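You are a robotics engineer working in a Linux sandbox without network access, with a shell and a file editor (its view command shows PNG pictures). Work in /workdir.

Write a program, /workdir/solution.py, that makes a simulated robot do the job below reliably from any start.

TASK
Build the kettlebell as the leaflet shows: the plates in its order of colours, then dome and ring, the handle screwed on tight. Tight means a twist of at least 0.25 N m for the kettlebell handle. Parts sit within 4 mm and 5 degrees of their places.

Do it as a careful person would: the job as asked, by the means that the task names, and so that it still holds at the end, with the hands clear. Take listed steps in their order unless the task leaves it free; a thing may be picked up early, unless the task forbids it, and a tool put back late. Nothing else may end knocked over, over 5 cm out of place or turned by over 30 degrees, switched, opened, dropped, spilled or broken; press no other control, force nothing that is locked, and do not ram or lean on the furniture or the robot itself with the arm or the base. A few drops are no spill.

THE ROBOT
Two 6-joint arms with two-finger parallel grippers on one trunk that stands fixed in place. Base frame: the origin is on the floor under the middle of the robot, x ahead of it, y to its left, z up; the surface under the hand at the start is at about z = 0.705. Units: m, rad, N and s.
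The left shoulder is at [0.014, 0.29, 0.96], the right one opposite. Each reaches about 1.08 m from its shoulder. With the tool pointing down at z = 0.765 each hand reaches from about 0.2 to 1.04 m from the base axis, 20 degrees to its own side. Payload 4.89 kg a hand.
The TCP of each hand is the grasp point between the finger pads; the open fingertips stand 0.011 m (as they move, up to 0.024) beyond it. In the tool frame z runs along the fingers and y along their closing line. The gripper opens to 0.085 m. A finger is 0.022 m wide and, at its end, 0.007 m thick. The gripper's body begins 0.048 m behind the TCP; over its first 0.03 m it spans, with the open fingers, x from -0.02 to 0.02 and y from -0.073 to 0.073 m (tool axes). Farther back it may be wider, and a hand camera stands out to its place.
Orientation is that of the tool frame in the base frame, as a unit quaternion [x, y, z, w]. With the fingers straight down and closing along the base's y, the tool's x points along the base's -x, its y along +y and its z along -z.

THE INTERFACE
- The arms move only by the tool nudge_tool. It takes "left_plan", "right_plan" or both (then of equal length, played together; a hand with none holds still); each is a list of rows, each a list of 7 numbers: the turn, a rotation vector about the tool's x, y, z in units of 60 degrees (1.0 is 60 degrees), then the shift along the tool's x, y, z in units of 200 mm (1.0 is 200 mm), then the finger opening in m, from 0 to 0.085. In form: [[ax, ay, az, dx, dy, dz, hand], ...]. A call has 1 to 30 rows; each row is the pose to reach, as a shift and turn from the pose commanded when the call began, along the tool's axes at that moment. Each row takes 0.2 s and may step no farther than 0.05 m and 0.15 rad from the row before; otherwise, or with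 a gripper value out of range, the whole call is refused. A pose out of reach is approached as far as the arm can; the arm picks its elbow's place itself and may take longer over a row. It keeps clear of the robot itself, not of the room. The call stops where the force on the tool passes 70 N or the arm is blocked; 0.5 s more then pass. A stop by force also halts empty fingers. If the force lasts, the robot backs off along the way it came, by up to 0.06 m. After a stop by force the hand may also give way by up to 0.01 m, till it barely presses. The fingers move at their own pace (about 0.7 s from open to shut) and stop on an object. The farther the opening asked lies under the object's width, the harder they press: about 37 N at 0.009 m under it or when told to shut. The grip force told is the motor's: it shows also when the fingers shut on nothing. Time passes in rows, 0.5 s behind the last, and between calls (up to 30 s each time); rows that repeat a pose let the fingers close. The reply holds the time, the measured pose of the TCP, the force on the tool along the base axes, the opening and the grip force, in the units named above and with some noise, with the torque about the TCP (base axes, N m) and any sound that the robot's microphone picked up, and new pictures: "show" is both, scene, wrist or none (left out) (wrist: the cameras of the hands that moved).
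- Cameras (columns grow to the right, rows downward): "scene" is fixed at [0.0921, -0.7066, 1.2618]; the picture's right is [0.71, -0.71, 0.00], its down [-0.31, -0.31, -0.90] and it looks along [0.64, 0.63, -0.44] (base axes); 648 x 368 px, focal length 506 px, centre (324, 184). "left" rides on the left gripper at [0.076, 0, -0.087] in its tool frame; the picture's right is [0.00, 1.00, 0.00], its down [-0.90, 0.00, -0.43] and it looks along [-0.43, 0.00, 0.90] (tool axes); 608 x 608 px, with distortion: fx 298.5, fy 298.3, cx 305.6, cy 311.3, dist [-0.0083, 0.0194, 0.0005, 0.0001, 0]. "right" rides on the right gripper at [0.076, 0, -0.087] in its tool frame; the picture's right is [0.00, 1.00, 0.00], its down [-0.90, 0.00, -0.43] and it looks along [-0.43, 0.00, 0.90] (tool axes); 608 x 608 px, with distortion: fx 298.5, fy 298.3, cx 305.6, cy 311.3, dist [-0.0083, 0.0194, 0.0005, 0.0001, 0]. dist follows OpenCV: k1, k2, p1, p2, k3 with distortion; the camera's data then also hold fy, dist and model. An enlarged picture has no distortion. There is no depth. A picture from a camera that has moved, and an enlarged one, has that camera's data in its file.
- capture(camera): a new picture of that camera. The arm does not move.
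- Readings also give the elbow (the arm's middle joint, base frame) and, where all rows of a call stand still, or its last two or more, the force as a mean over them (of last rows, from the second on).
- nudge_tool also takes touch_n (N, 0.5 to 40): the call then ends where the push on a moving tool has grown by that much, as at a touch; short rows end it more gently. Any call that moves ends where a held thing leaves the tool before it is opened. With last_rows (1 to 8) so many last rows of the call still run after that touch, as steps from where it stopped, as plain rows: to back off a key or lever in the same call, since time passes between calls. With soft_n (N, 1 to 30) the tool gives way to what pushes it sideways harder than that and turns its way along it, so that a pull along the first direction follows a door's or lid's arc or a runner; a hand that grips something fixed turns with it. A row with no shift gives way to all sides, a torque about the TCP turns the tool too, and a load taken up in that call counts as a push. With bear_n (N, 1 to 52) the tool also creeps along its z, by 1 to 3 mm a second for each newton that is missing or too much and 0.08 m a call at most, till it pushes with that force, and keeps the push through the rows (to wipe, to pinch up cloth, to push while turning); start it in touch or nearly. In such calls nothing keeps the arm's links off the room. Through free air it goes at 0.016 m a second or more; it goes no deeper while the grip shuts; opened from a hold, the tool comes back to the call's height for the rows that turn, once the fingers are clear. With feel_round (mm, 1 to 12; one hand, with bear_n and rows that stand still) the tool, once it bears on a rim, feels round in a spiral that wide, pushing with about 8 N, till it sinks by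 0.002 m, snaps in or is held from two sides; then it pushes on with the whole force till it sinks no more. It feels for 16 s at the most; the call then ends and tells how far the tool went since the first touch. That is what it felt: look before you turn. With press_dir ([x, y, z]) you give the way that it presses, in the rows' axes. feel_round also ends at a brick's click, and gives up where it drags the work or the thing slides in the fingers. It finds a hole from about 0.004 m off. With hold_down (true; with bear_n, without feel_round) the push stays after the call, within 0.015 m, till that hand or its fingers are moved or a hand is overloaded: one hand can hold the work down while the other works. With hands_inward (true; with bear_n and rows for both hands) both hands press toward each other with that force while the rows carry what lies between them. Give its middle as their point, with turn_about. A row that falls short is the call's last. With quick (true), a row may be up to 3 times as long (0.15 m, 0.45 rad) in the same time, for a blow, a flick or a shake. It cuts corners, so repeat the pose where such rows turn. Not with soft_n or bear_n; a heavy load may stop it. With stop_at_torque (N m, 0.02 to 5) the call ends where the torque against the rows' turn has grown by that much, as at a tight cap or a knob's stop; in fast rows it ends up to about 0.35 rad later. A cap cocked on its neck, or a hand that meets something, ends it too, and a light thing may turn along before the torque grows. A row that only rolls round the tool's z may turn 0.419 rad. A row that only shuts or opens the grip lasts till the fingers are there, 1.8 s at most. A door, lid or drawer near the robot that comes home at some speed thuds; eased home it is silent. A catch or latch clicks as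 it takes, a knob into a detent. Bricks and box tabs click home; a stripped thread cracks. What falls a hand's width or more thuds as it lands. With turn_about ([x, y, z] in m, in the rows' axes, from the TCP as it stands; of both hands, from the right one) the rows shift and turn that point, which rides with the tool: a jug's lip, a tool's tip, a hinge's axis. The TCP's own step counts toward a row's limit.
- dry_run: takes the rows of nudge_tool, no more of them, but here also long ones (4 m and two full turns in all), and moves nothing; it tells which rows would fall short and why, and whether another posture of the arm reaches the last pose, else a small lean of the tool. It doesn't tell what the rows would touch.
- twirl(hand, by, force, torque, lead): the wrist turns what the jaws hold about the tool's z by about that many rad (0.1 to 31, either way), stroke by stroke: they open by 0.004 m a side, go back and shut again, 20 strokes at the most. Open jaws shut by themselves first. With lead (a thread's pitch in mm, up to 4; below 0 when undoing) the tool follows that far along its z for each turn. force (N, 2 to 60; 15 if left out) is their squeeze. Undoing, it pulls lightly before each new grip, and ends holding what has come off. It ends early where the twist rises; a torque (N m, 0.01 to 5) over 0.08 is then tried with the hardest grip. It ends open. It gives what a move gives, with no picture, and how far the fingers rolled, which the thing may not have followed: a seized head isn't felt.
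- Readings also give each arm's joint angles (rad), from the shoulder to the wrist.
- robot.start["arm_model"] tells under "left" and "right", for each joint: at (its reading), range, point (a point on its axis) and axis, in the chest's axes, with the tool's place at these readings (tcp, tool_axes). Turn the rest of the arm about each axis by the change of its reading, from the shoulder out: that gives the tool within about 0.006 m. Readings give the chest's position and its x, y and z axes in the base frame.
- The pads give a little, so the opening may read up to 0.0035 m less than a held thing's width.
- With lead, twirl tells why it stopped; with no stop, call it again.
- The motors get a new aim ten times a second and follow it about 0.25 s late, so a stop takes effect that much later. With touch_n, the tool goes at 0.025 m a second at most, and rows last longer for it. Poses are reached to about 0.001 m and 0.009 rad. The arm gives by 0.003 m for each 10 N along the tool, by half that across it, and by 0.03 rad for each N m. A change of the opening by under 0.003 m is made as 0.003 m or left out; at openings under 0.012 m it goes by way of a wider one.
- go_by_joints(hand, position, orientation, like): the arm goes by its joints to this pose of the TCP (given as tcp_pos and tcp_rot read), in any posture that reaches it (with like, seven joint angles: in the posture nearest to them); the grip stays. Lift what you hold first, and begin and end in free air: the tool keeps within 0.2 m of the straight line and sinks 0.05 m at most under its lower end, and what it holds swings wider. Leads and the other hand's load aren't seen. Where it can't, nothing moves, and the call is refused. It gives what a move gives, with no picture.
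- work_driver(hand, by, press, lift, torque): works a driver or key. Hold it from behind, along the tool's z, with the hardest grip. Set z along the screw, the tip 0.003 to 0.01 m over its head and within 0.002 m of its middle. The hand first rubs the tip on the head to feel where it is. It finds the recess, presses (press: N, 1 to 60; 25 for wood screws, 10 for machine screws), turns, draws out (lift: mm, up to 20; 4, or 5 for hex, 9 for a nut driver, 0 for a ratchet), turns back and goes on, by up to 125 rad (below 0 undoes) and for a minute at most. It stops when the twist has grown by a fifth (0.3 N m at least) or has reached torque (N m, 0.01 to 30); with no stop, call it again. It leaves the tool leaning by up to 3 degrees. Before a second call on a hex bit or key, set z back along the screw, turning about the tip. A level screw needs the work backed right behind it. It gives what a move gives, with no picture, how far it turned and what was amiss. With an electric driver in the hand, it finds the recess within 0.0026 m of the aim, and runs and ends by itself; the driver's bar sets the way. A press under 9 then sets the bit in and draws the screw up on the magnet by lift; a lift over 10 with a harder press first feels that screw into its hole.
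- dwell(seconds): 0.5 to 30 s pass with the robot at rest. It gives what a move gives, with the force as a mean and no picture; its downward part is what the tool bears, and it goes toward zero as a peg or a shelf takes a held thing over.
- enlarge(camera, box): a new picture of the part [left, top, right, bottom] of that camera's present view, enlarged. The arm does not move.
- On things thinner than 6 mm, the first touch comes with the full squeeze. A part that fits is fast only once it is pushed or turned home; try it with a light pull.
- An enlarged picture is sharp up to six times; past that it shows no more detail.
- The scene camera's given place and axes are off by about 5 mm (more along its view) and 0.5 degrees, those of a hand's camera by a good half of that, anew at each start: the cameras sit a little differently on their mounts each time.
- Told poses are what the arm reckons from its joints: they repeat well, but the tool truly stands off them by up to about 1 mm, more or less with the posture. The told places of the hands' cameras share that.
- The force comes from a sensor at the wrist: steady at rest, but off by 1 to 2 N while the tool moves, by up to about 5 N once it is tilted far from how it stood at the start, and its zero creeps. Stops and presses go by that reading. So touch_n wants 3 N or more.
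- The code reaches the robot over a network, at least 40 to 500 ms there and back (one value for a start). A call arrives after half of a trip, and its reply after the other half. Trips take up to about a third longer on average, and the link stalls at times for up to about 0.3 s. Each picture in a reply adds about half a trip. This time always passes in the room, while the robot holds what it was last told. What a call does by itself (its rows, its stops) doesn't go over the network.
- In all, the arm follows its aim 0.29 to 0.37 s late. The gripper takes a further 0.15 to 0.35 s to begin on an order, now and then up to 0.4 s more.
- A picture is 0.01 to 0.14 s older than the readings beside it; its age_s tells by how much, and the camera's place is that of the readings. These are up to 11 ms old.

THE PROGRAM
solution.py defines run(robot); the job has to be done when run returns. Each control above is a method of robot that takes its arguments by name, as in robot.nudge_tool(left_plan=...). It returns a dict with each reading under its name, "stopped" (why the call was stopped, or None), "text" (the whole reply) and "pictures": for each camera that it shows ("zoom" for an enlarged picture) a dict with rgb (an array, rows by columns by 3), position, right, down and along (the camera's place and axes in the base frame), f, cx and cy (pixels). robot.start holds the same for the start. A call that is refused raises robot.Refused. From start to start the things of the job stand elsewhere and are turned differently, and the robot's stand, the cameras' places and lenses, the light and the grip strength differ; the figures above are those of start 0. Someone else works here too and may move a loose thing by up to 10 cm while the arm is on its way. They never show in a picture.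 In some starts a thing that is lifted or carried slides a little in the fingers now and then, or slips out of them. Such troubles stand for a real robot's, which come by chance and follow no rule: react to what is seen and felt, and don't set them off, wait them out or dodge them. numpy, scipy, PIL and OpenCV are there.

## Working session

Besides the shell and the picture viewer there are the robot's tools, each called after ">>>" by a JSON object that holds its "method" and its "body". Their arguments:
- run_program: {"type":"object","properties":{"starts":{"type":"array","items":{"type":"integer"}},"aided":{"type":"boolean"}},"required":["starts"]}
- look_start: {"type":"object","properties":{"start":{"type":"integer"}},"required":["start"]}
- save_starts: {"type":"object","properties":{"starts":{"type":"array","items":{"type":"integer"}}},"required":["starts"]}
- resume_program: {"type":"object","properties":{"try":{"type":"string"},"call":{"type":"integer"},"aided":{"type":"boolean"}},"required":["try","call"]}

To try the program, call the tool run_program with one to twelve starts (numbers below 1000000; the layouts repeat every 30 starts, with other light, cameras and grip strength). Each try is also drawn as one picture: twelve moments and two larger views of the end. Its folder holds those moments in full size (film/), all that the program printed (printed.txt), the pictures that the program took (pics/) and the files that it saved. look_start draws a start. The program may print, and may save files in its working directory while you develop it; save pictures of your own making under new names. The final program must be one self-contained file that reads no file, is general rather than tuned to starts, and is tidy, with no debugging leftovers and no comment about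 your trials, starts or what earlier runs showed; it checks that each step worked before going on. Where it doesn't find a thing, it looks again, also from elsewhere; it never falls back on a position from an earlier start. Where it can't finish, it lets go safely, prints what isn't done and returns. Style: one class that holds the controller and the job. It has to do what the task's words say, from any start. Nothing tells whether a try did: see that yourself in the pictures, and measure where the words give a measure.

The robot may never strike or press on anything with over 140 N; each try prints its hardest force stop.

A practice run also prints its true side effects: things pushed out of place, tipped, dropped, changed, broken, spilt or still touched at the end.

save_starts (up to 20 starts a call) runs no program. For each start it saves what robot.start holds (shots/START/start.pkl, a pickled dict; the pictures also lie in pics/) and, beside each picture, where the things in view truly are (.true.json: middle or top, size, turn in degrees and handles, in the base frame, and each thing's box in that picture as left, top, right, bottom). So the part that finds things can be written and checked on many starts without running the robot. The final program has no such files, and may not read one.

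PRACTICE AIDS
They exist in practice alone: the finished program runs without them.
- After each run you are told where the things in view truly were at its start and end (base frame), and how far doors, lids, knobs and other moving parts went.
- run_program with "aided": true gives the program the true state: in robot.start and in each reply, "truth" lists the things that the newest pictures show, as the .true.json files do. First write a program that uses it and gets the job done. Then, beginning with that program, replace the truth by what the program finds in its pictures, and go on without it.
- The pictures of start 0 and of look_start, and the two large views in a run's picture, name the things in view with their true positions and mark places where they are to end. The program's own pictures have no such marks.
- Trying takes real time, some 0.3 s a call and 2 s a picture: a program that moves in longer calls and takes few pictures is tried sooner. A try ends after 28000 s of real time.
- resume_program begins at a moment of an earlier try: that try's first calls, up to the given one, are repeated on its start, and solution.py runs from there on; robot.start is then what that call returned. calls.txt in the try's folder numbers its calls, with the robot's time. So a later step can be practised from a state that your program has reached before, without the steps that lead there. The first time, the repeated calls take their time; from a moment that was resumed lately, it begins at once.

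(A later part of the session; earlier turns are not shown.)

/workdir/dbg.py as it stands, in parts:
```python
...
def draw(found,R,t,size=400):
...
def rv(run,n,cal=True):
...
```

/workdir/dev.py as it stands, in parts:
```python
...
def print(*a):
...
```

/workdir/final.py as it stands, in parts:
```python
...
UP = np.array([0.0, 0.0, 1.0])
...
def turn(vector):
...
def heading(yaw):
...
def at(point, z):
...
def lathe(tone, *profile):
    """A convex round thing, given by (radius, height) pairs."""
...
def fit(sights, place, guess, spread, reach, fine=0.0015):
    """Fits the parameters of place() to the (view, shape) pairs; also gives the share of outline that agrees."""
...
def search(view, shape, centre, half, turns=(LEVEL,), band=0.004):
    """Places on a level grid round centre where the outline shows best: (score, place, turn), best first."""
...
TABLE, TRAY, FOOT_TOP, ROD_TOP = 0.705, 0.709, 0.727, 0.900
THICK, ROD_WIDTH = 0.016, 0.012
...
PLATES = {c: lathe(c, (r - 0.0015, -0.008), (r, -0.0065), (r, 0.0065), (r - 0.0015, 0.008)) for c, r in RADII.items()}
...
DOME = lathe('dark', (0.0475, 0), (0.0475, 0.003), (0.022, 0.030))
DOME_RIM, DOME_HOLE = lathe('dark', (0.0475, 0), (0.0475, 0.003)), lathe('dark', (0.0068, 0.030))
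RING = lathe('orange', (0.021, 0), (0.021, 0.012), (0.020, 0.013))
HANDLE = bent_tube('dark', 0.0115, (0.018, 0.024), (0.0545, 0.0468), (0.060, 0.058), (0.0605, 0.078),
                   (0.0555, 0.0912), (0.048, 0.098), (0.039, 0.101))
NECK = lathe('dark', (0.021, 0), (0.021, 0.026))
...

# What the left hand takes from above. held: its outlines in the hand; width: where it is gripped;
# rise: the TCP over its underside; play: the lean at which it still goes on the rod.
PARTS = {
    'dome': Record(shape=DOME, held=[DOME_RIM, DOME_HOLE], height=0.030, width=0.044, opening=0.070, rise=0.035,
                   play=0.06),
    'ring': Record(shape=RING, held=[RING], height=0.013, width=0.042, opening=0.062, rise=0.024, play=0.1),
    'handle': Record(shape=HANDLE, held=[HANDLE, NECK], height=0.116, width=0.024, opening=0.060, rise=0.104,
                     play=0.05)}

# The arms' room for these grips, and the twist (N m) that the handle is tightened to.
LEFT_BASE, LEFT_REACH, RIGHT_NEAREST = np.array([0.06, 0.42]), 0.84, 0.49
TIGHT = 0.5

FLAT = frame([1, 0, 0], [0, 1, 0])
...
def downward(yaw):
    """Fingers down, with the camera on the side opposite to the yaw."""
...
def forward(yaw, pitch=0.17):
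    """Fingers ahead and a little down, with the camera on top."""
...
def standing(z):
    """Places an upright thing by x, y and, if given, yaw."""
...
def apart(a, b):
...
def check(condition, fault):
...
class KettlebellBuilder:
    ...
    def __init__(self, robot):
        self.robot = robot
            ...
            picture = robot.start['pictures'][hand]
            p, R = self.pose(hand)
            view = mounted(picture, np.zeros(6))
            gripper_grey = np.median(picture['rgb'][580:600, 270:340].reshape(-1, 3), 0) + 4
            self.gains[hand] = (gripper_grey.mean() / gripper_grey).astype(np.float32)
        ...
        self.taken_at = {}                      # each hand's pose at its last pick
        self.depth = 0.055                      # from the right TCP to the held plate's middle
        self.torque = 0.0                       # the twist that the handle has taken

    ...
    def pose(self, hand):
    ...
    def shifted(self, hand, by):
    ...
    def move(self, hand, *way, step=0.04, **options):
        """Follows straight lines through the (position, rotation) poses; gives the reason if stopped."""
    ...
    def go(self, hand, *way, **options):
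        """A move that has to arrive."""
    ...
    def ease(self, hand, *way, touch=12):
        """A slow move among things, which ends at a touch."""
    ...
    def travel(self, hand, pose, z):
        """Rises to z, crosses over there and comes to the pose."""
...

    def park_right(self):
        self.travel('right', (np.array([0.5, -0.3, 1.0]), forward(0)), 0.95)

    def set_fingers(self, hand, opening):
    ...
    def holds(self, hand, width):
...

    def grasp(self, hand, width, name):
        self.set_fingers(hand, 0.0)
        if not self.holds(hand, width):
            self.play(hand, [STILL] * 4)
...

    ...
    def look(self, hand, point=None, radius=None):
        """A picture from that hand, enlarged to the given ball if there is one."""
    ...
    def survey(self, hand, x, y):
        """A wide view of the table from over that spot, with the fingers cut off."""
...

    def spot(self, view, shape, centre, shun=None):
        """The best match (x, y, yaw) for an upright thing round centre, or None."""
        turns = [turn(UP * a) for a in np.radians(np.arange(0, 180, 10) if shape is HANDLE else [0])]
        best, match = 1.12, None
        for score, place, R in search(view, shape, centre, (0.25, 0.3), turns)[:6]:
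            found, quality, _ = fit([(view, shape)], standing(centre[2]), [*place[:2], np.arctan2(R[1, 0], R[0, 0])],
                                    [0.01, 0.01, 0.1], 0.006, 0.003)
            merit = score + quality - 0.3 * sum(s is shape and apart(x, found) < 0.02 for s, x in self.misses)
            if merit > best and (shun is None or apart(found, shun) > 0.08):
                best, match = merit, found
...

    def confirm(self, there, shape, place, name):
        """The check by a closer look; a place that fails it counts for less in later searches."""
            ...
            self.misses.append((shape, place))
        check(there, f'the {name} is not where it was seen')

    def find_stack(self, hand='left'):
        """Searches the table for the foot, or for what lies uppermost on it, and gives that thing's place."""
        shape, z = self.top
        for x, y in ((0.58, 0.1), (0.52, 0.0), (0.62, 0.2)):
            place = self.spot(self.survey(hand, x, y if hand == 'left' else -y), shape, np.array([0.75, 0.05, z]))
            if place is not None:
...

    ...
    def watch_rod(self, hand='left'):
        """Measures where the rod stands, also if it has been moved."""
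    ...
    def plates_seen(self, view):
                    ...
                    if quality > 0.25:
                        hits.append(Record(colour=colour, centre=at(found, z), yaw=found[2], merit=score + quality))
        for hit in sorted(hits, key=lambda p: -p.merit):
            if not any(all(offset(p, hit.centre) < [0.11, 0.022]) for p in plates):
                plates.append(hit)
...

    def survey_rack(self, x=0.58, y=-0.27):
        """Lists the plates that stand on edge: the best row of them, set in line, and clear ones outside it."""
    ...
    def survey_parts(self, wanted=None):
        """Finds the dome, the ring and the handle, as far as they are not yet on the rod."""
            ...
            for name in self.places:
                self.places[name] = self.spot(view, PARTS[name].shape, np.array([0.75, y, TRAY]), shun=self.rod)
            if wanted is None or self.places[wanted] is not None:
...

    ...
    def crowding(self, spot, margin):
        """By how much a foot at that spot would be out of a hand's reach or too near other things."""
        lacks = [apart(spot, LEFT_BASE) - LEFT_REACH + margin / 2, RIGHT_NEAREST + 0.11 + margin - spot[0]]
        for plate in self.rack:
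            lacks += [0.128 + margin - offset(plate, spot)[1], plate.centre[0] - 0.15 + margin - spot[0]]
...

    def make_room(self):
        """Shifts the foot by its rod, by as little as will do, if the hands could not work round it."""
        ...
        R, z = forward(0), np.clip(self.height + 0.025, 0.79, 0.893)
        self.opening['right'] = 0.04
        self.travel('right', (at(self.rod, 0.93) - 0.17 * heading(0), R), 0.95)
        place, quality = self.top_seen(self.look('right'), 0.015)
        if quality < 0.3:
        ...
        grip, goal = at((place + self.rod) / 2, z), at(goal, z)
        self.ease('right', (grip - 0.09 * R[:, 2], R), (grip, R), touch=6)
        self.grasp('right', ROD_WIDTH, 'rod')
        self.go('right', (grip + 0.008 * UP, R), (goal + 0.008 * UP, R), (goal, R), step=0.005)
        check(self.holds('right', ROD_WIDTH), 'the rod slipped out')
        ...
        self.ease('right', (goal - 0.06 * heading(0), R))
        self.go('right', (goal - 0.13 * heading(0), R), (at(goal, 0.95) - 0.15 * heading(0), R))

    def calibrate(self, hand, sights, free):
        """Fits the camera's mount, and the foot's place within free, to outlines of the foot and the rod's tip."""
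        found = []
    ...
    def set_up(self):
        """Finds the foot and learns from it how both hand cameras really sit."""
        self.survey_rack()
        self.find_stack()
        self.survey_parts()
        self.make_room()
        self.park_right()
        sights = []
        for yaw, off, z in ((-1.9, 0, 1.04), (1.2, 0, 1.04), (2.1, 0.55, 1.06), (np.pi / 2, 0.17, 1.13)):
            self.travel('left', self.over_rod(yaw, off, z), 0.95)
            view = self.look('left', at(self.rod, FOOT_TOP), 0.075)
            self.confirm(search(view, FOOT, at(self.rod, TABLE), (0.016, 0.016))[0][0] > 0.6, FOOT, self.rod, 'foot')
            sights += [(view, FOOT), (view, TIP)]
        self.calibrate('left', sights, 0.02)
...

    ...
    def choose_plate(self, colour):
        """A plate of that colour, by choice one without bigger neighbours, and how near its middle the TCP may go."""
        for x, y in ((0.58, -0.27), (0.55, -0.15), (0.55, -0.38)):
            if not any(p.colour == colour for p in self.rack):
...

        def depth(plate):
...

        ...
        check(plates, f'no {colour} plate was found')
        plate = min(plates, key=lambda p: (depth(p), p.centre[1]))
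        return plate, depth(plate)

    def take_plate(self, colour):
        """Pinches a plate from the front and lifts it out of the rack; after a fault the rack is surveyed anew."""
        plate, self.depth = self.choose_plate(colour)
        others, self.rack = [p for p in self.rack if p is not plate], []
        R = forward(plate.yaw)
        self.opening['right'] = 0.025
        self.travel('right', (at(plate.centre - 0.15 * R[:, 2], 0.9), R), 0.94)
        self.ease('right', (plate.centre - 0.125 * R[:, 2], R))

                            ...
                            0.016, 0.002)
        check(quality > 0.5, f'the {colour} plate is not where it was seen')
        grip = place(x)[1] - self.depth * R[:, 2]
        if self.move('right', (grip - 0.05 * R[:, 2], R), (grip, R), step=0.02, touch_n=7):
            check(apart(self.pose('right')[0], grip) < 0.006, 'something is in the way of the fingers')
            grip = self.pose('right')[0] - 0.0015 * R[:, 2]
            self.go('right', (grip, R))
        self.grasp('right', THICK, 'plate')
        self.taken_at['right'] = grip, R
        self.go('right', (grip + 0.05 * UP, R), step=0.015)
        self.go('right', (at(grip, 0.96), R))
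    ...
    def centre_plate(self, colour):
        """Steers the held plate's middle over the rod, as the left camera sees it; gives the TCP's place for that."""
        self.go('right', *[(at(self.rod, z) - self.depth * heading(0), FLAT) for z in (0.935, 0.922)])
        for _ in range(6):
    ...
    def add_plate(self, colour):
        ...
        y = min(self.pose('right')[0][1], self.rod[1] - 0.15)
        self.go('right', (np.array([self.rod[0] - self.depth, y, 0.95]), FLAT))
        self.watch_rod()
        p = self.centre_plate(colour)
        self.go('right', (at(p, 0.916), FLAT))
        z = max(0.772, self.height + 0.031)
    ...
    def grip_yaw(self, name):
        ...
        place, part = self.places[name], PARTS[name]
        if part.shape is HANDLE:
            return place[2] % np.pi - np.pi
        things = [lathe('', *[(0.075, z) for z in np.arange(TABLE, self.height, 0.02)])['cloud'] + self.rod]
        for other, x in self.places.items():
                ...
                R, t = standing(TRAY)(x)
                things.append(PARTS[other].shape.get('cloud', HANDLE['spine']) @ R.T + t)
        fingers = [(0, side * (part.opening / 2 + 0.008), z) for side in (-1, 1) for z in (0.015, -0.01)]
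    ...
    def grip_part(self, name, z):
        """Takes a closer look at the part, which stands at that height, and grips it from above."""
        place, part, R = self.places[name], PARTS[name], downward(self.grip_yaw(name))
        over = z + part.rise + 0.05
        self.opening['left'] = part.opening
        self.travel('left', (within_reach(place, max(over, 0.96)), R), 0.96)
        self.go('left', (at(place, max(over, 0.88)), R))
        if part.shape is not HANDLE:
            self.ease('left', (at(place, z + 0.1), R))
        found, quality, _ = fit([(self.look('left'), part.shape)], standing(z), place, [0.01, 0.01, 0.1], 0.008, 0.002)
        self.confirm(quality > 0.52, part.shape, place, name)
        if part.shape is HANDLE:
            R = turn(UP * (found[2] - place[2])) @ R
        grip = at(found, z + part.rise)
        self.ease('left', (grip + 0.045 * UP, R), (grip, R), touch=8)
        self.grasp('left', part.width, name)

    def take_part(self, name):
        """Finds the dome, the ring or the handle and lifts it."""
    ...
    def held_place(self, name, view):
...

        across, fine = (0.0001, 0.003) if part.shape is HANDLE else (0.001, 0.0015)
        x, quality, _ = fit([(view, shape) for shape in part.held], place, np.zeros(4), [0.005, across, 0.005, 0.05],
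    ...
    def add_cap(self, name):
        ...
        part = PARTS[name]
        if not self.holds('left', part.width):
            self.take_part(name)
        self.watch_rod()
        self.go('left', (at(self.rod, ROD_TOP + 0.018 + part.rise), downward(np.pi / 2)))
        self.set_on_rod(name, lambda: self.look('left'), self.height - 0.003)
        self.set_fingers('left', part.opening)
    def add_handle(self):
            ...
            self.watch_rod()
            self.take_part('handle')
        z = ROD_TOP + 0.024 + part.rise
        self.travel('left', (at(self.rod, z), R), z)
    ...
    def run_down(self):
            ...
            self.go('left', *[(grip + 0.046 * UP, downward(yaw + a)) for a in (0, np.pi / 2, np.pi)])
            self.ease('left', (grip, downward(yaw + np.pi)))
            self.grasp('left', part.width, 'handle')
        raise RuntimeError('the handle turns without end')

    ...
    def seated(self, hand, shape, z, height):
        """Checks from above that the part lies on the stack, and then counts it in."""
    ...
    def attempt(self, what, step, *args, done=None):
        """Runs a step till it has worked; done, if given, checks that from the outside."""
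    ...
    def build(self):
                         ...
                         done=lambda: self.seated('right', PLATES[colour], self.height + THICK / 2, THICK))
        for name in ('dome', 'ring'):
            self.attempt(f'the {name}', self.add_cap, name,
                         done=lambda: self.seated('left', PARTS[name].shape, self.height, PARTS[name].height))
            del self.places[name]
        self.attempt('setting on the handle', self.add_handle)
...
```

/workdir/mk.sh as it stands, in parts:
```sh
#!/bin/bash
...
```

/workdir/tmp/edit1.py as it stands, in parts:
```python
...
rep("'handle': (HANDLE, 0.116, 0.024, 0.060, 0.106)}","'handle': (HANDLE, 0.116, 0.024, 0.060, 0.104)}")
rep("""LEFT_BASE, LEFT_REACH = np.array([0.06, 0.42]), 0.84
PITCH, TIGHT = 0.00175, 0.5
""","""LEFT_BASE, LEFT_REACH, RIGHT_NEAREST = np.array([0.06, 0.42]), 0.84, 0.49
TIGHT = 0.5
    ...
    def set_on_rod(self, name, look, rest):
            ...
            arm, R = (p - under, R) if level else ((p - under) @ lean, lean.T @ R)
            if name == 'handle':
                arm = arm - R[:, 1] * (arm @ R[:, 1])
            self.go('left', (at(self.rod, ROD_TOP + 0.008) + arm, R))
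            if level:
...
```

```bash
cd /workdir && cp job.py job_v3.py && cp core.py core_v3.py && python3 - <<'E'
s=open('job.py').read()
def rep(a,b,n=1):
    global s
    assert s.count(a)==n,(s.count(a),a)
    s=s.replace(a,b)

rep("""RING = lathe('orange', (0.021, 0), (0.021, 0.012), (0.020, 0.013))
""","""RING, RING_HOLE = lathe('orange', (0.021, 0), (0.021, 0.012), (0.020, 0.013)), lathe('dark', (0.0068, 0.013))
""")
rep("""# What the left hand takes from above. held: its outlines in the hand; width: where it is gripped;
# rise: the TCP over its underside; play: the lean at which it still goes on the rod.
PARTS = {
    'dome': Record(shape=DOME, held=[DOME_RIM, DOME_HOLE], height=0.030, width=0.044, opening=0.070, rise=0.035,
                   play=0.06),
    'ring': Record(shape=RING, held=[RING], height=0.013, width=0.042, opening=0.062, rise=0.024, play=0.1),
    'handle': Record(shape=HANDLE, held=[HANDLE, NECK], height=0.116, width=0.024, opening=0.060, rise=0.104,
                     play=0.05)}
""","""# What the left hand takes from above. shapes, held: its outlines on the table and in the hand; width: where it is
# gripped; rise: the TCP over its underside; play: the lean at which it still goes on the rod.
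PARTS = {
    'dome': Record(shapes=[DOME], held=[DOME_RIM, DOME_HOLE], width=0.044, opening=0.070, rise=0.035, play=0.06),
    'ring': Record(shapes=[RING, RING_HOLE], held=[RING], width=0.042, opening=0.062, rise=0.024, play=0.1),
    'handle': Record(shapes=[HANDLE], held=[HANDLE, NECK], width=0.024, opening=0.060, rise=0.104, play=0.05)}
""")
rep("""LEFT_BASE, LEFT_REACH, RIGHT_NEAREST = np.array([0.06, 0.42]), 0.84, 0.49
TIGHT""","""LEFT_BASE, LEFT_REACH = np.array([0.06, 0.42]), 0.84
RIGHT_SHOULDER, RIGHT_REACH, RIGHT_NEAREST = np.array([0.014, -0.29]), 0.93, 0.49
TIGHT""")
rep("""        self.depth = 0.055                      # from the right TCP to the held plate's middle
""","""        self.hold = None                        # the held plate's middle in the right tool's frame
""")
rep("""        p, R = self.pose(hand)
        return at(p, max(p[2], z)), R
""","""        p, R = self.pose(hand)
        return (within_reach if hand == 'left' else at)(p, max(p[2], z)), R
""")
rep("""    def park_right(self):
        self.travel('right', (np.array([0.5, -0.3, 1.0]), forward(0)), 0.95)
""","""    def park_left(self):
        self.travel('left', (np.array([0.52, 0.35, 1.08]), downward(0)), 1.03)

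    def park_right(self):
        self.travel('right', (np.array([0.5, -0.3, 1.0]), forward(0)), 0.95)
""")
rep("""    def grasp(self, hand, width, name):
        self.set_fingers(hand, 0.0)
""","""    def grasp(self, hand, grip, R, width, name):
        \"\"\"Goes in along the open fingers, to the grip or to a touch just short of it, and shuts them.\"\"\"
        if self.move(hand, (grip - 0.045 * R[:, 2], R), (grip, R), step=0.02, touch_n=7):
            check(np.linalg.norm(self.pose(hand)[0] - grip) < 0.006, 'something is in the way of the fingers')
            self.go(hand, self.shifted(hand, -0.0015 * R[:, 2]))
        self.set_fingers(hand, 0.0)
""")
rep("""    def spot(self, view, shape, centre, shun=None):
        \"\"\"The best match (x, y, yaw) for an upright thing round centre, or None.\"\"\"
        turns = [turn(UP * a) for a in np.radians(np.arange(0, 180, 10) if shape is HANDLE else [0])]
        best, match = 1.12, None
        for score, place, R in search(view, shape, centre, (0.25, 0.3), turns)[:6]:
            found, quality, _ = fit([(view, shape)], standing(centre[2]), [*place[:2], np.arctan2(R[1, 0], R[0, 0])],
                                    [0.01, 0.01, 0.1], 0.006, 0.003)
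            merit = score + quality - 0.3 * sum(s is shape and apart(x, found) < 0.02 for s, x in self.misses)
""","""    def spot(self, view, shapes, centre, shun=None):
        \"\"\"The best match (x, y, yaw) round centre for an upright thing with these outlines, or None.\"\"\"
        turns = [turn(UP * a) for a in np.radians(np.arange(0, 180, 10) if shapes[0] is HANDLE else [0])]
        best, match = 1.12, None
        for score, place, R in search(view, shapes[0], centre, (0.25, 0.3), turns)[:6]:
            found, quality, _ = fit([(view, shape) for shape in shapes], standing(centre[2]),
                                    [*place[:2], np.arctan2(R[1, 0], R[0, 0])], [0.01, 0.01, 0.1], 0.006, 0.003)
            merit = score + quality - self.doubt(shapes[0], found)
""")
rep("""        check(there, f'the {name} is not where it was seen')

""","""        check(there, f'the {name} is not where it was seen')

    def doubt(self, shape, place):
        return 0.3 * sum(missed is shape and apart(where, place) < 0.02 for missed, where in self.misses)

""")
rep("""self.survey(hand, x, y if hand == 'left' else -y), shape, np.array([0.75, 0.05, z]))""",
    """self.survey(hand, x, y if hand == 'left' else -y), [shape], np.array([0.75, 0.05, z]))""")
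rep("""                        hits.append(Record(colour=colour, centre=at(found, z), yaw=found[2], merit=score + quality))
""","""                        hits.append(Record(colour=colour, centre=at(found, z), yaw=found[2],
                                           merit=score + quality - self.doubt(shape, found)))
""")
rep("PARTS[name].shape, np.array([0.75, y, TRAY])","PARTS[name].shapes, np.array([0.75, y, TRAY])")
rep("""        lacks = [apart(spot, LEFT_BASE) - LEFT_REACH + margin / 2, RIGHT_NEAREST + 0.11 + margin - spot[0]]
""","""        lacks = [apart(spot, LEFT_BASE) - LEFT_REACH + margin / 2, RIGHT_NEAREST + 0.11 + margin - spot[0],
                 apart(spot, RIGHT_SHOULDER) - RIGHT_REACH + margin / 2]
""")
rep("""        self.opening['right'] = 0.04
        self.travel('right', (at(self.rod, 0.93)""","""        self.opening['right'] = 0.04
        self.park_left()
        self.travel('right', (at(self.rod, 0.93)""")
rep("""        self.ease('right', (grip - 0.09 * R[:, 2], R), (grip, R), touch=6)
        self.grasp('right', ROD_WIDTH, 'rod')
""","""        self.ease('right', (grip - 0.09 * R[:, 2], R), touch=6)
        self.grasp('right', grip, R, ROD_WIDTH, 'rod')
""")
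rep("""(at(goal, 0.95) - 0.15 * heading(0), R))

""","""(at(goal, 0.95) - 0.15 * heading(0), R))
        self.park_right()

""")
rep("""        self.survey_rack()
        self.find_stack()
        self.survey_parts()
        self.make_room()
        self.park_right()
""","""        self.survey_rack()
        self.park_right()
        self.find_stack()
        self.survey_parts()
        self.make_room()
""")
rep("""        plate = min(plates, key=lambda p: (depth(p), p.centre[1]))
""","""        plate = min(plates, key=lambda p: (-min(p.merit, 1.1), depth(p), p.centre[1]))
""")
rep("""        \"\"\"A plate of that colour, by choice one without bigger neighbours, and how near its middle the TCP may go.\"\"\"
""","""        \"\"\"A clearly seen plate, by choice one without bigger neighbours, and how near its middle the TCP may go.\"\"\"
""")
rep("""        plate, self.depth = self.choose_plate(colour)
        others, self.rack = [p for p in self.rack if p is not plate], []
        R = forward(plate.yaw)
        self.opening['right'] = 0.025
        self.travel('right', (at(plate.centre - 0.15 * R[:, 2], 0.9), R), 0.94)
""","""        plate, depth = self.choose_plate(colour)
        others, self.rack = [p for p in self.rack if p is not plate], []
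        R, self.hold, self.opening['right'] = forward(plate.yaw), np.array([0.012, 0, depth]), 0.025
        self.travel('right', (at(plate.centre - 0.15 * R[:, 2], 0.9), R), 0.94)
""")
rep("""        check(quality > 0.5, f'the {colour} plate is not where it was seen')
        grip = place(x)[1] - self.depth * R[:, 2]
        if self.move('right', (grip - 0.05 * R[:, 2], R), (grip, R), step=0.02, touch_n=7):
            check(apart(self.pose('right')[0], grip) < 0.006, 'something is in the way of the fingers')
            grip = self.pose('right')[0] - 0.0015 * R[:, 2]
            self.go('right', (grip, R))
        self.grasp('right', THICK, 'plate')
        self.taken_at['right'] = grip, R
""","""        self.confirm(quality > 0.5, PLATES[colour], plate.centre, f'{colour} plate')
        self.grasp('right', place(x)[1] - R @ self.hold, R, THICK, 'plate')
        grip, R = self.taken_at['right'] = self.pose('right')
""")
rep("(at(self.rod, z) - self.depth * heading(0), FLAT)","(at(self.rod, z) - FLAT @ self.hold, FLAT)")
rep("self.rod[0] - self.depth, y","self.rod[0] - self.hold[2], y")
rep("""        if part.shape is HANDLE:
            return place[2] % np.pi - np.pi
""","""        if name == 'handle':
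            return place[2] % np.pi - np.pi
""")
rep("PARTS[other].shape.get('cloud'","PARTS[other].shapes[0].get('cloud'")
rep("""        over = z + part.rise + 0.05
        self.opening['left'] = part.opening
""","""        self.confirm(apart(place, LEFT_BASE) < LEFT_REACH + 0.07, part.shapes[0], place, name)
        over, self.opening['left'] = z + part.rise + 0.05, part.opening
""")
rep("""        if part.shape is not HANDLE:
            self.ease('left', (at(place, z + 0.1), R))
        found, quality, _ = fit([(self.look('left'), part.shape)], standing(z), place, [0.01, 0.01, 0.1], 0.008, 0.002)
        self.confirm(quality > 0.52, part.shape, place, name)
        if part.shape is HANDLE:
            R = turn(UP * (found[2] - place[2])) @ R
        grip = at(found, z + part.rise)
        self.ease('left', (grip + 0.045 * UP, R), (grip, R), touch=8)
        self.grasp('left', part.width, name)
""","""        if name != 'handle':
            self.ease('left', (at(place, z + 0.1), R))
        view = self.look('left')
        found, quality, _ = fit([(view, shape) for shape in part.shapes], standing(z), place, [0.01, 0.01, 0.1],
                                0.008, 0.002)
        self.confirm(quality > 0.52, part.shapes[0], place, name)
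        if name == 'handle':
            R = turn(UP * (found[2] - place[2])) @ R
        self.grasp('left', at(found, z + part.rise), R, part.width, name)
""")
rep("""        self.make_room()
        self.park_right()
        self.survey_parts(name)
        self.grip_part(name, TRAY)
""","""        self.park_right()
        self.survey_parts(name)
        if name != 'handle':
            self.make_room()
        self.watch_rod()
        self.grip_part(name, TRAY)
""")
rep("(0.0001, 0.003) if part.shape is HANDLE else","(0.0001, 0.003) if name == 'handle' else")
rep("""        if not self.holds('left', part.width):
            self.take_part(name)
        self.watch_rod()
        self.go('left', (at(self.rod, ROD_TOP + 0.018 + part.rise), downward(np.pi / 2)))
""","""        if self.holds('left', part.width):
            self.watch_rod()
        else:
            self.take_part(name)
        z = ROD_TOP + 0.018 + part.rise
        self.travel('left', (at(self.rod, z), downward(np.pi / 2)), z)
""")
rep("""            self.watch_rod()
            self.take_part('handle')
""","""            self.take_part('handle')
""")
rep("""            self.ease('left', (grip, downward(yaw + np.pi)))
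            self.grasp('left', part.width, 'handle')
""","""            self.grasp('left', grip, downward(yaw + np.pi), part.width, 'handle')
""")
rep("""        for name in ('dome', 'ring'):
            self.attempt(f'the {name}', self.add_cap, name,
                         done=lambda: self.seated('left', PARTS[name].shape, self.height, PARTS[name].height))
""","""        for name, shape in (('dome', DOME), ('ring', RING)):
            self.attempt(f'the {name}', self.add_cap, name,
                         done=lambda: self.seated('left', shape, self.height, shape['cloud'][:, 2].max()))
""")
rep("""        self.park_right()
        self.travel('left', (np.array([0.52, 0.35, 1.08]), downward(0)), 1.03)
""","""        self.park_right()
        self.park_left()
""")
open('job.py','w').write(s)
E
./mk.sh && python3 lint.py && awk 'length>120' final.py; grep -n "\.shape\b" job.py
```

```text
undefined attrs set() unused {'run', '__init__'}
undefined set() unused {'_'}
220:            size = min(rig['rgb'].shape[:2])
```

```bash
cd /workdir && grep -h "!! handle" runs/024_*/log.txt; for s in 0 6 13 26; do tail -1 runs/024_start$s/log.txt | python3 -c "
import sys,ast
for t in ast.literal_eval(sys.stdin.read()):
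    if any(k in t['name'] for k in ('handle','tray')): print({k:v for k,v in t.items() if k!='box'})
"; grep -n "capture" runs/024_start$s/log.txt | tail -1 | cut -c1-80; done; grep -h "take_part<add_handle" runs/019_start19/log.txt | tail -5 | cut -c1-200
```

```text
{'name': 'kettlebell handle', 'centre': [0.893, 0.036, 0.723], 'size': [0.151, 0.044, 0.116], 'yaw': -117.0, 'tilt': 98, 'foot_top_z': [0.693, 0.752]}
{'name': 'plate tray', 'centre': [0.752, -0.375, 0.725], 'size': [0.3, 0.19, 0.04], 'yaw': -90.0, 'tilt': 0, 'foot_top_z': [0.705, 0.745]}
585:#148 capture left survey TRUTH handle[0.893, 0.036, 0.723] y-117 t98
{'name': 'kettlebell handle', 'centre': [0.657, 0.368, 0.738], 'size': [0.151, 0.044, 0.116], 'yaw': -86.0, 'tilt': 98, 'foot_top_z': [0.692, 0.784]}
{'name': 'plate tray', 'centre': [0.673, -0.175, 0.725], 'size': [0.3, 0.19, 0.04], 'yaw': -82.0, 'tilt': 0, 'foot_top_z': [0.705, 0.745]}
332:#120 capture left survey TRUTH dome[0.707, 0.449, 0.724] y155 t180; handle[0
218:#72 capture left survey 
265:#96 capture left survey 
#244 capture left grip_part<take_part<add_handle 
#245 [520] l ease<grip_part<take_part<add_handle p [0.8029 0.1479 0.8129] F [ 0.2 -0.2  0.6] M [0.01 0.03 0.  ] op 0.0616 q6 -1.159 
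#246 [522] l set_fingers<grasp<grip_part<take_part<add_handle p [0.803  0.1479 0.8129] F [0.5 0.3 0.8] M [-0.01  0.05  0.  ] op 0.0234 q6 -1.159 
#247 [523] l take_part<add_handle p [0.8025 0.1474 0.8531] F [-0.3  0.1 -5.7] M [-0.02 -0.05 -0.01] op 0.0234 q6 -1.159 
#248 [525] l take_part<add_handle p [0.803  0.148  0.9443] F [ 0.  -0.1 -4.8] M [0.01 0.01 0.  ] op 0.0234 q6 -1.159 
```

```bash
cd /workdir && for s in 0 6 13 26; do echo == $s; grep -v "^ *$" runs/024_start$s/printed.txt | tail -4 | cut -c1-200; grep -n "survey " runs/024_start$s/log.txt | grep capture | tail -1 | cut -c1-200; done; ls runs/024_start13 runs/024_start13/pics | head -30; python3 - <<'E'
from dbg import *
ims=[];lab=[]
for s in (0,6,13,26):
    P=rv(f'024_start{s}',None); k=max(P); ims.append(np.ascontiguousarray(rv(f'024_start{s}',k)['rgb'][:400,:,::-1])); lab.append(f'{s} #{k}')
montage(ims,2,'tmp/a.png',1.0,lab)
E
```

```text
== 0
dome from h=0.21 at [0.718  0.1844] -> ([0.719, 0.172, 0.733], 12, -73.0)
dome not taken: the dome was not found
handle from h=0.08 at [0.8045 0.1856] -> ([0.804, 0.184, 0.767], 0, -76.0)
handle from h=0.21 at [0.7776 0.1014] -> ([0.893, 0.036, 0.723], 98, -117.0)
585:#148 capture left survey TRUTH handle[0.893, 0.036, 0.723] y-117 t98
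== 6
dome from h=0.08 at [0.723  0.4883] -> ([0.724, 0.489, 0.724], 0, -103.0)
dome from h=0.11 at [0.7235 0.4887] -> ([0.724, 0.489, 0.724], 0, -102.0)
dome from h=0.21 at [0.7306 0.4583] -> ([0.706, 0.448, 0.724], 180, 161.0)
handle from h=0.21 at [0.762  0.3436] -> ([0.657, 0.368, 0.738], 98, -86.0)
332:#120 capture left survey TRUTH dome[0.707, 0.449, 0.724] y155 t180; handle[0.657, 0.368, 0.738] y-86 t98
== 13
ring from h=0.21 at [0.6282 0.1848] -> None
dome from h=0.21 at [0.6466 0.2644] -> None
handle from h=0.10 at [0.7131 0.2478] -> None
218:#72 capture left survey 
== 26
ring from h=0.21 at [0.6979 0.1793] -> ([0.702, 0.153, 0.715], 0, -68.0)
ring from h=0.21 at [0.7041 0.0962] -> None
dome from h=0.21 at [0.67   0.3214] -> None
handle from h=0.21 at [0.7644 0.2152] -> None
265:#96 capture left survey 
runs/024_start13:
calls.txt
data.pkl
film
film.png
log.txt
pics
printed.txt
solution.py

runs/024_start13/pics:
000_left.json
000_left.png
000_right.json
000_right.png
000_scene.json
000_scene.png
005_right.json
005_right.png
008_left.json
008_left.png
010_left.json
010_left.png
014_zoom.json
014_zoom.png
017_zoom.json
017_zoom.png
019_zoom.json
019_zoom.png
022_zoom.json
```

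View /workdir/tmp/a.png

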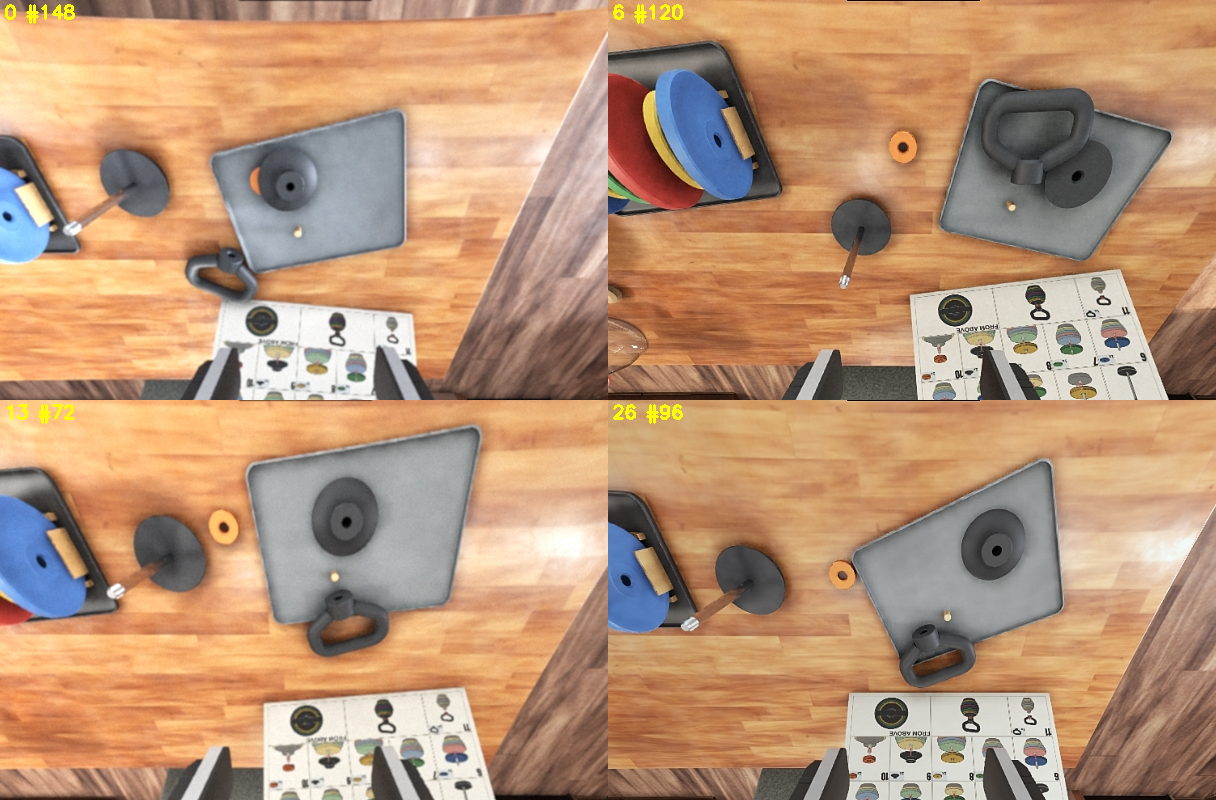

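>>> {"method": "run_program", "body": {"starts": [512,1047]}}

```text
start 512: the program ran to its end; ended at 639 s after 286 calls; force stops 0; side effects: none; picture: runs/025_start512/film.png
truly, at the start (base frame, m): kettlebell foot middle [0.685, 0.124, 0.802], turned -101.0 degrees; weight plate middle [0.702, -0.058, 0.778], turned -90.0 degrees; weight plate middle [0.702, -0.097, 0.764], turned -90.0 degrees; weight plate middle [0.702, -0.136, 0.781], turned -90.0 degrees; weight plate middle [0.702, -0.175, 0.772], turned -90.0 degrees; weight plate middle [0.702, -0.214, 0.764], turned -90.0 degrees; weight plate middle [0.702, -0.253, 0.778], turned -90.0 degrees; weight plate middle [0.702, -0.292, 0.772], turned -90.0 degrees; kettlebell dome middle [0.705, 0.492, 0.724], turned -90.0 degrees; lock ring middle [0.675, 0.347, 0.715], turned -90.0 degrees; kettlebell handle middle [0.77, 0.377, 0.767], turned -90.0 degrees; plate tray middle [0.702, -0.175, 0.725], turned -90.0 degrees; handle tray middle [0.73, 0.417, 0.716], turned -90.0 degrees
truly, at the end (base frame, m): kettlebell foot middle [0.685, 0.124, 0.802], turned -102.0 degrees; weight plate middle [0.686, 0.124, 0.799], turned -87.0 degrees; weight plate middle [0.685, 0.124, 0.831], turned -85.0 degrees; weight plate middle [0.685, 0.123, 0.783], turned -88.0 degrees; weight plate middle [0.685, 0.124, 0.815], turned -84.0 degrees; weight plate middle [0.685, 0.124, 0.735], turned -91.0 degrees; weight plate middle [0.686, 0.124, 0.767], turned -89.0 degrees; weight plate middle [0.684, 0.125, 0.751], turned -85.0 degrees; kettlebell dome middle [0.685, 0.125, 0.854], turned 9.0 degrees; lock ring middle [0.685, 0.124, 0.875], turned -31.0 degrees; kettlebell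 handle middle [0.685, 0.124, 0.94], turned 80.0 degrees; plate tray middle [0.702, -0.175, 0.725], turned -90.0 degrees; handle tray middle [0.73, 0.417, 0.716], turned -90.0 degrees
truly, parts that move: coffee mill crank turns from 0 (shut) to 360 (open) degrees: 0 at the start, 0 to 0 on the way, 0 at the end; coffee mill drawer slides from 0 (shut) to 75 (open) mm: 0 at the start, 0 to 0 on the way, 0 at the end
The leaflet shows: yellow, green, blue, red, blue, green, yellow
The kettlebell is built; its handle took a twist of 0.53 N m.

start 1047: the program ran to its end; ended at 720 s after 290 calls; force stops 0; side effects: none; picture: runs/025_start1047/film.png
truly, at the start (base frame, m): kettlebell foot middle [0.72, 0.144, 0.802], turned -102.0 degrees; weight plate middle [0.658, -0.06, 0.778], turned -76.0 degrees; weight plate middle [0.667, -0.098, 0.764], turned -76.0 degrees; weight plate middle [0.676, -0.136, 0.781], turned -76.0 degrees; weight plate middle [0.685, -0.173, 0.772], turned -76.0 degrees; weight plate middle [0.695, -0.211, 0.764], turned -76.0 degrees; weight plate middle [0.704, -0.249, 0.778], turned -76.0 degrees; weight plate middle [0.713, -0.287, 0.772], turned -76.0 degrees; kettlebell dome middle [0.723, 0.478, 0.724], turned -106.0 degrees; lock ring middle [0.654, 0.347, 0.715], turned -106.0 degrees; kettlebell handle middle [0.753, 0.349, 0.767], turned -106.0 degrees; plate tray middle [0.685, -0.173, 0.725], turned -76.0 degrees; handle tray middle [0.726, 0.399, 0.716], turned -106.0 degrees
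truly, at the end (base frame, m): kettlebell foot middle [0.72, 0.144, 0.802], turned -103.0 degrees; weight plate middle [0.721, 0.145, 0.799], turned -82.0 degrees; weight plate middle [0.719, 0.145, 0.831], turned -86.0 degrees; weight plate middle [0.72, 0.144, 0.783], turned -79.0 degrees; weight plate middle [0.719, 0.145, 0.815], turned -86.0 degrees; weight plate middle [0.72, 0.144, 0.735], turned -84.0 degrees; weight plate middle [0.72, 0.144, 0.767], turned -80.0 degrees; weight plate middle [0.72, 0.143, 0.751], turned -82.0 degrees; kettlebell dome middle [0.72, 0.144, 0.854], turned 13.0 degrees; lock ring middle [0.719, 0.145, 0.875], turned -27.0 degrees; kettlebell handle middle [0.72, 0.144, 0.94], turned 77.0 degrees; plate tray middle [0.685, -0.173, 0.725], turned -76.0 degrees; handle tray middle [0.726, 0.399, 0.716], turned -106.0 degrees
truly, parts that move: coffee mill crank turns from 0 (shut) to 360 (open) degrees: 0 at the start, 0 to 0 on the way, 0 at the end; coffee mill drawer slides from 0 (shut) to 75 (open) mm: 0 at the start, 0 to 0 on the way, 0 at the end
The leaflet shows: yellow, green, blue, red, blue, green, yellow
The kettlebell is built; its handle took a twist of 0.53 N m.
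```

```bash
cd /workdir && cp job.py job_v4.py && cat > t17.py <<'E'
import sys,glob,time
from dbg import *
from final import *
FALLEN = dict(HANDLE, spine=(HANDLE['spine'] - [0, 0, 0.101]) @ turn([1.71, 0, 0]).T + [0, 0, 0.0115])
def resting(z):
    def place(x):
        x = np.append(x, np.zeros(4))
        return turn(UP * x[2]) @ turn([x[4], x[5], 0]), at(x, z + x[3])
    return place
def spot(v,shape,show=False):
    turns=[turn(UP*a) for a in np.radians(np.arange(0,360 if shape is FALLEN else 180,10))]; out=[]
    for score,place,R in search(v,shape,np.array([.75,.3,TRAY]),(.25,.3),turns)[:6]:
        sp=[.01,.01,.1]+[.01,.15,.1]*(shape is FALLEN)
        x,q,f=fit([(v,shape)],resting(TRAY),np.append([*place[:2],np.arctan2(R[1,0],R[0,0])],np.zeros(3))[:len(sp)],sp,.006,.003)
        out.append((score+q,score,q,x,f))
    return max(out,key=lambda o:o[0])
if __name__=='__main__':
    ims=[]
    for s in (0,6,13,26):
        P=rv(f'024_start{s}',None); v=rv(f'024_start{s}',max(P)); v=dict(v,rgb=v['rgb'][:350])
        for sh in (FALLEN,HANDLE):
            t=time.time(); m,sc,q,x,f=spot(v,sh); print(s,'fallen' if sh is FALLEN else 'standing',f'{m:.2f} {sc:.2f} {q:.2f}',x,f'{time.time()-t:.1f}s')
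            ims+=draw(f,*resting(TRAY)(x))
    montage(ims,4,'tmp/a.png',1.0)
    for run in sorted(glob.glob('runs/019*'))[:12]:
        P=rv(run[5:],None); ks=[k for k,p in P.items() if 'survey_parts<take_part<add_handle' in p['where']]
        if not ks: continue
        v=rv(run[5:],ks[0]); v=dict(v,rgb=v['rgb'][:350])
        print(run,[(round(o[0],2),o[3][:2].round(3).tolist()) for o in (spot(v,FALLEN),spot(v,HANDLE))])
E
OMP_NUM_THREADS=1 python3 t17.py
```

```text
0 fallen 1.07 0.63 0.43 [ 0.9231  0.0113  0.8883 -0.0006 -0.0643  0.2266] 11.9s
0 standing 0.93 0.61 0.31 [0.8561 0.0455 1.0962] 8.7s
6 fallen 0.81 0.37 0.44 [ 0.9919  0.3413 -1.8617 -0.0197 -0.2414  0.232 ] 10.2s
6 standing 0.87 0.55 0.32 [0.6115 0.3425 1.52  ] 6.3s
13 fallen 1.37 0.64 0.72 [ 0.8301  0.2845  1.8747 -0.0039  0.0921 -0.0254] 10.4s
13 standing 0.88 0.43 0.44 [0.6891 0.1614 0.1236] 5.2s
26 fallen 1.10 0.55 0.55 [ 0.884   0.2504  1.8531  0.0114 -0.1295  0.163 ] 14.6s
26 standing 0.76 0.44 0.32 [0.8378 0.234  2.0144] 5.8s
runs/019_start133 [(np.float32(0.72), [0.733, -0.008]), (np.float32(1.46), [0.712, 0.247])]
runs/019_start19 [(np.float32(0.7), [0.85, 0.153]), (np.float32(1.22), [0.801, 0.148])]
runs/019_start20 [(np.float32(1.09), [0.898, 0.25]), (np.float32(1.74), [0.858, 0.251])]
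runs/019_start21 [(np.float32(1.0), [0.886, 0.246]), (np.float32(1.35), [0.853, 0.244])]
runs/019_start268 [(np.float32(0.99), [0.875, 0.2]), (np.float32(1.56), [0.841, 0.213])]
runs/019_start28 [(np.float32(1.03), [0.872, 0.198]), (np.float32(1.69), [0.842, 0.212])]
runs/019_start341 [(np.float32(0.76), [0.771, 0.016]), (np.float32(1.53), [0.802, 0.262])]
runs/019_start476 [(np.float32(0.76), [0.996, 0.19]), (np.float32(1.24), [0.773, 0.258])]
runs/019_start659 [(np.float32(1.22), [0.879, 0.209]), (np.float32(1.24), [0.842, 0.231])]
runs/019_start724 [(np.float32(1.0), [0.845, 0.198]), (np.float32(1.67), [0.808, 0.207])]
runs/019_start895 [(np.float32(1.18), [0.953, 0.213]), (np.float32(1.71), [0.913, 0.222])]
```

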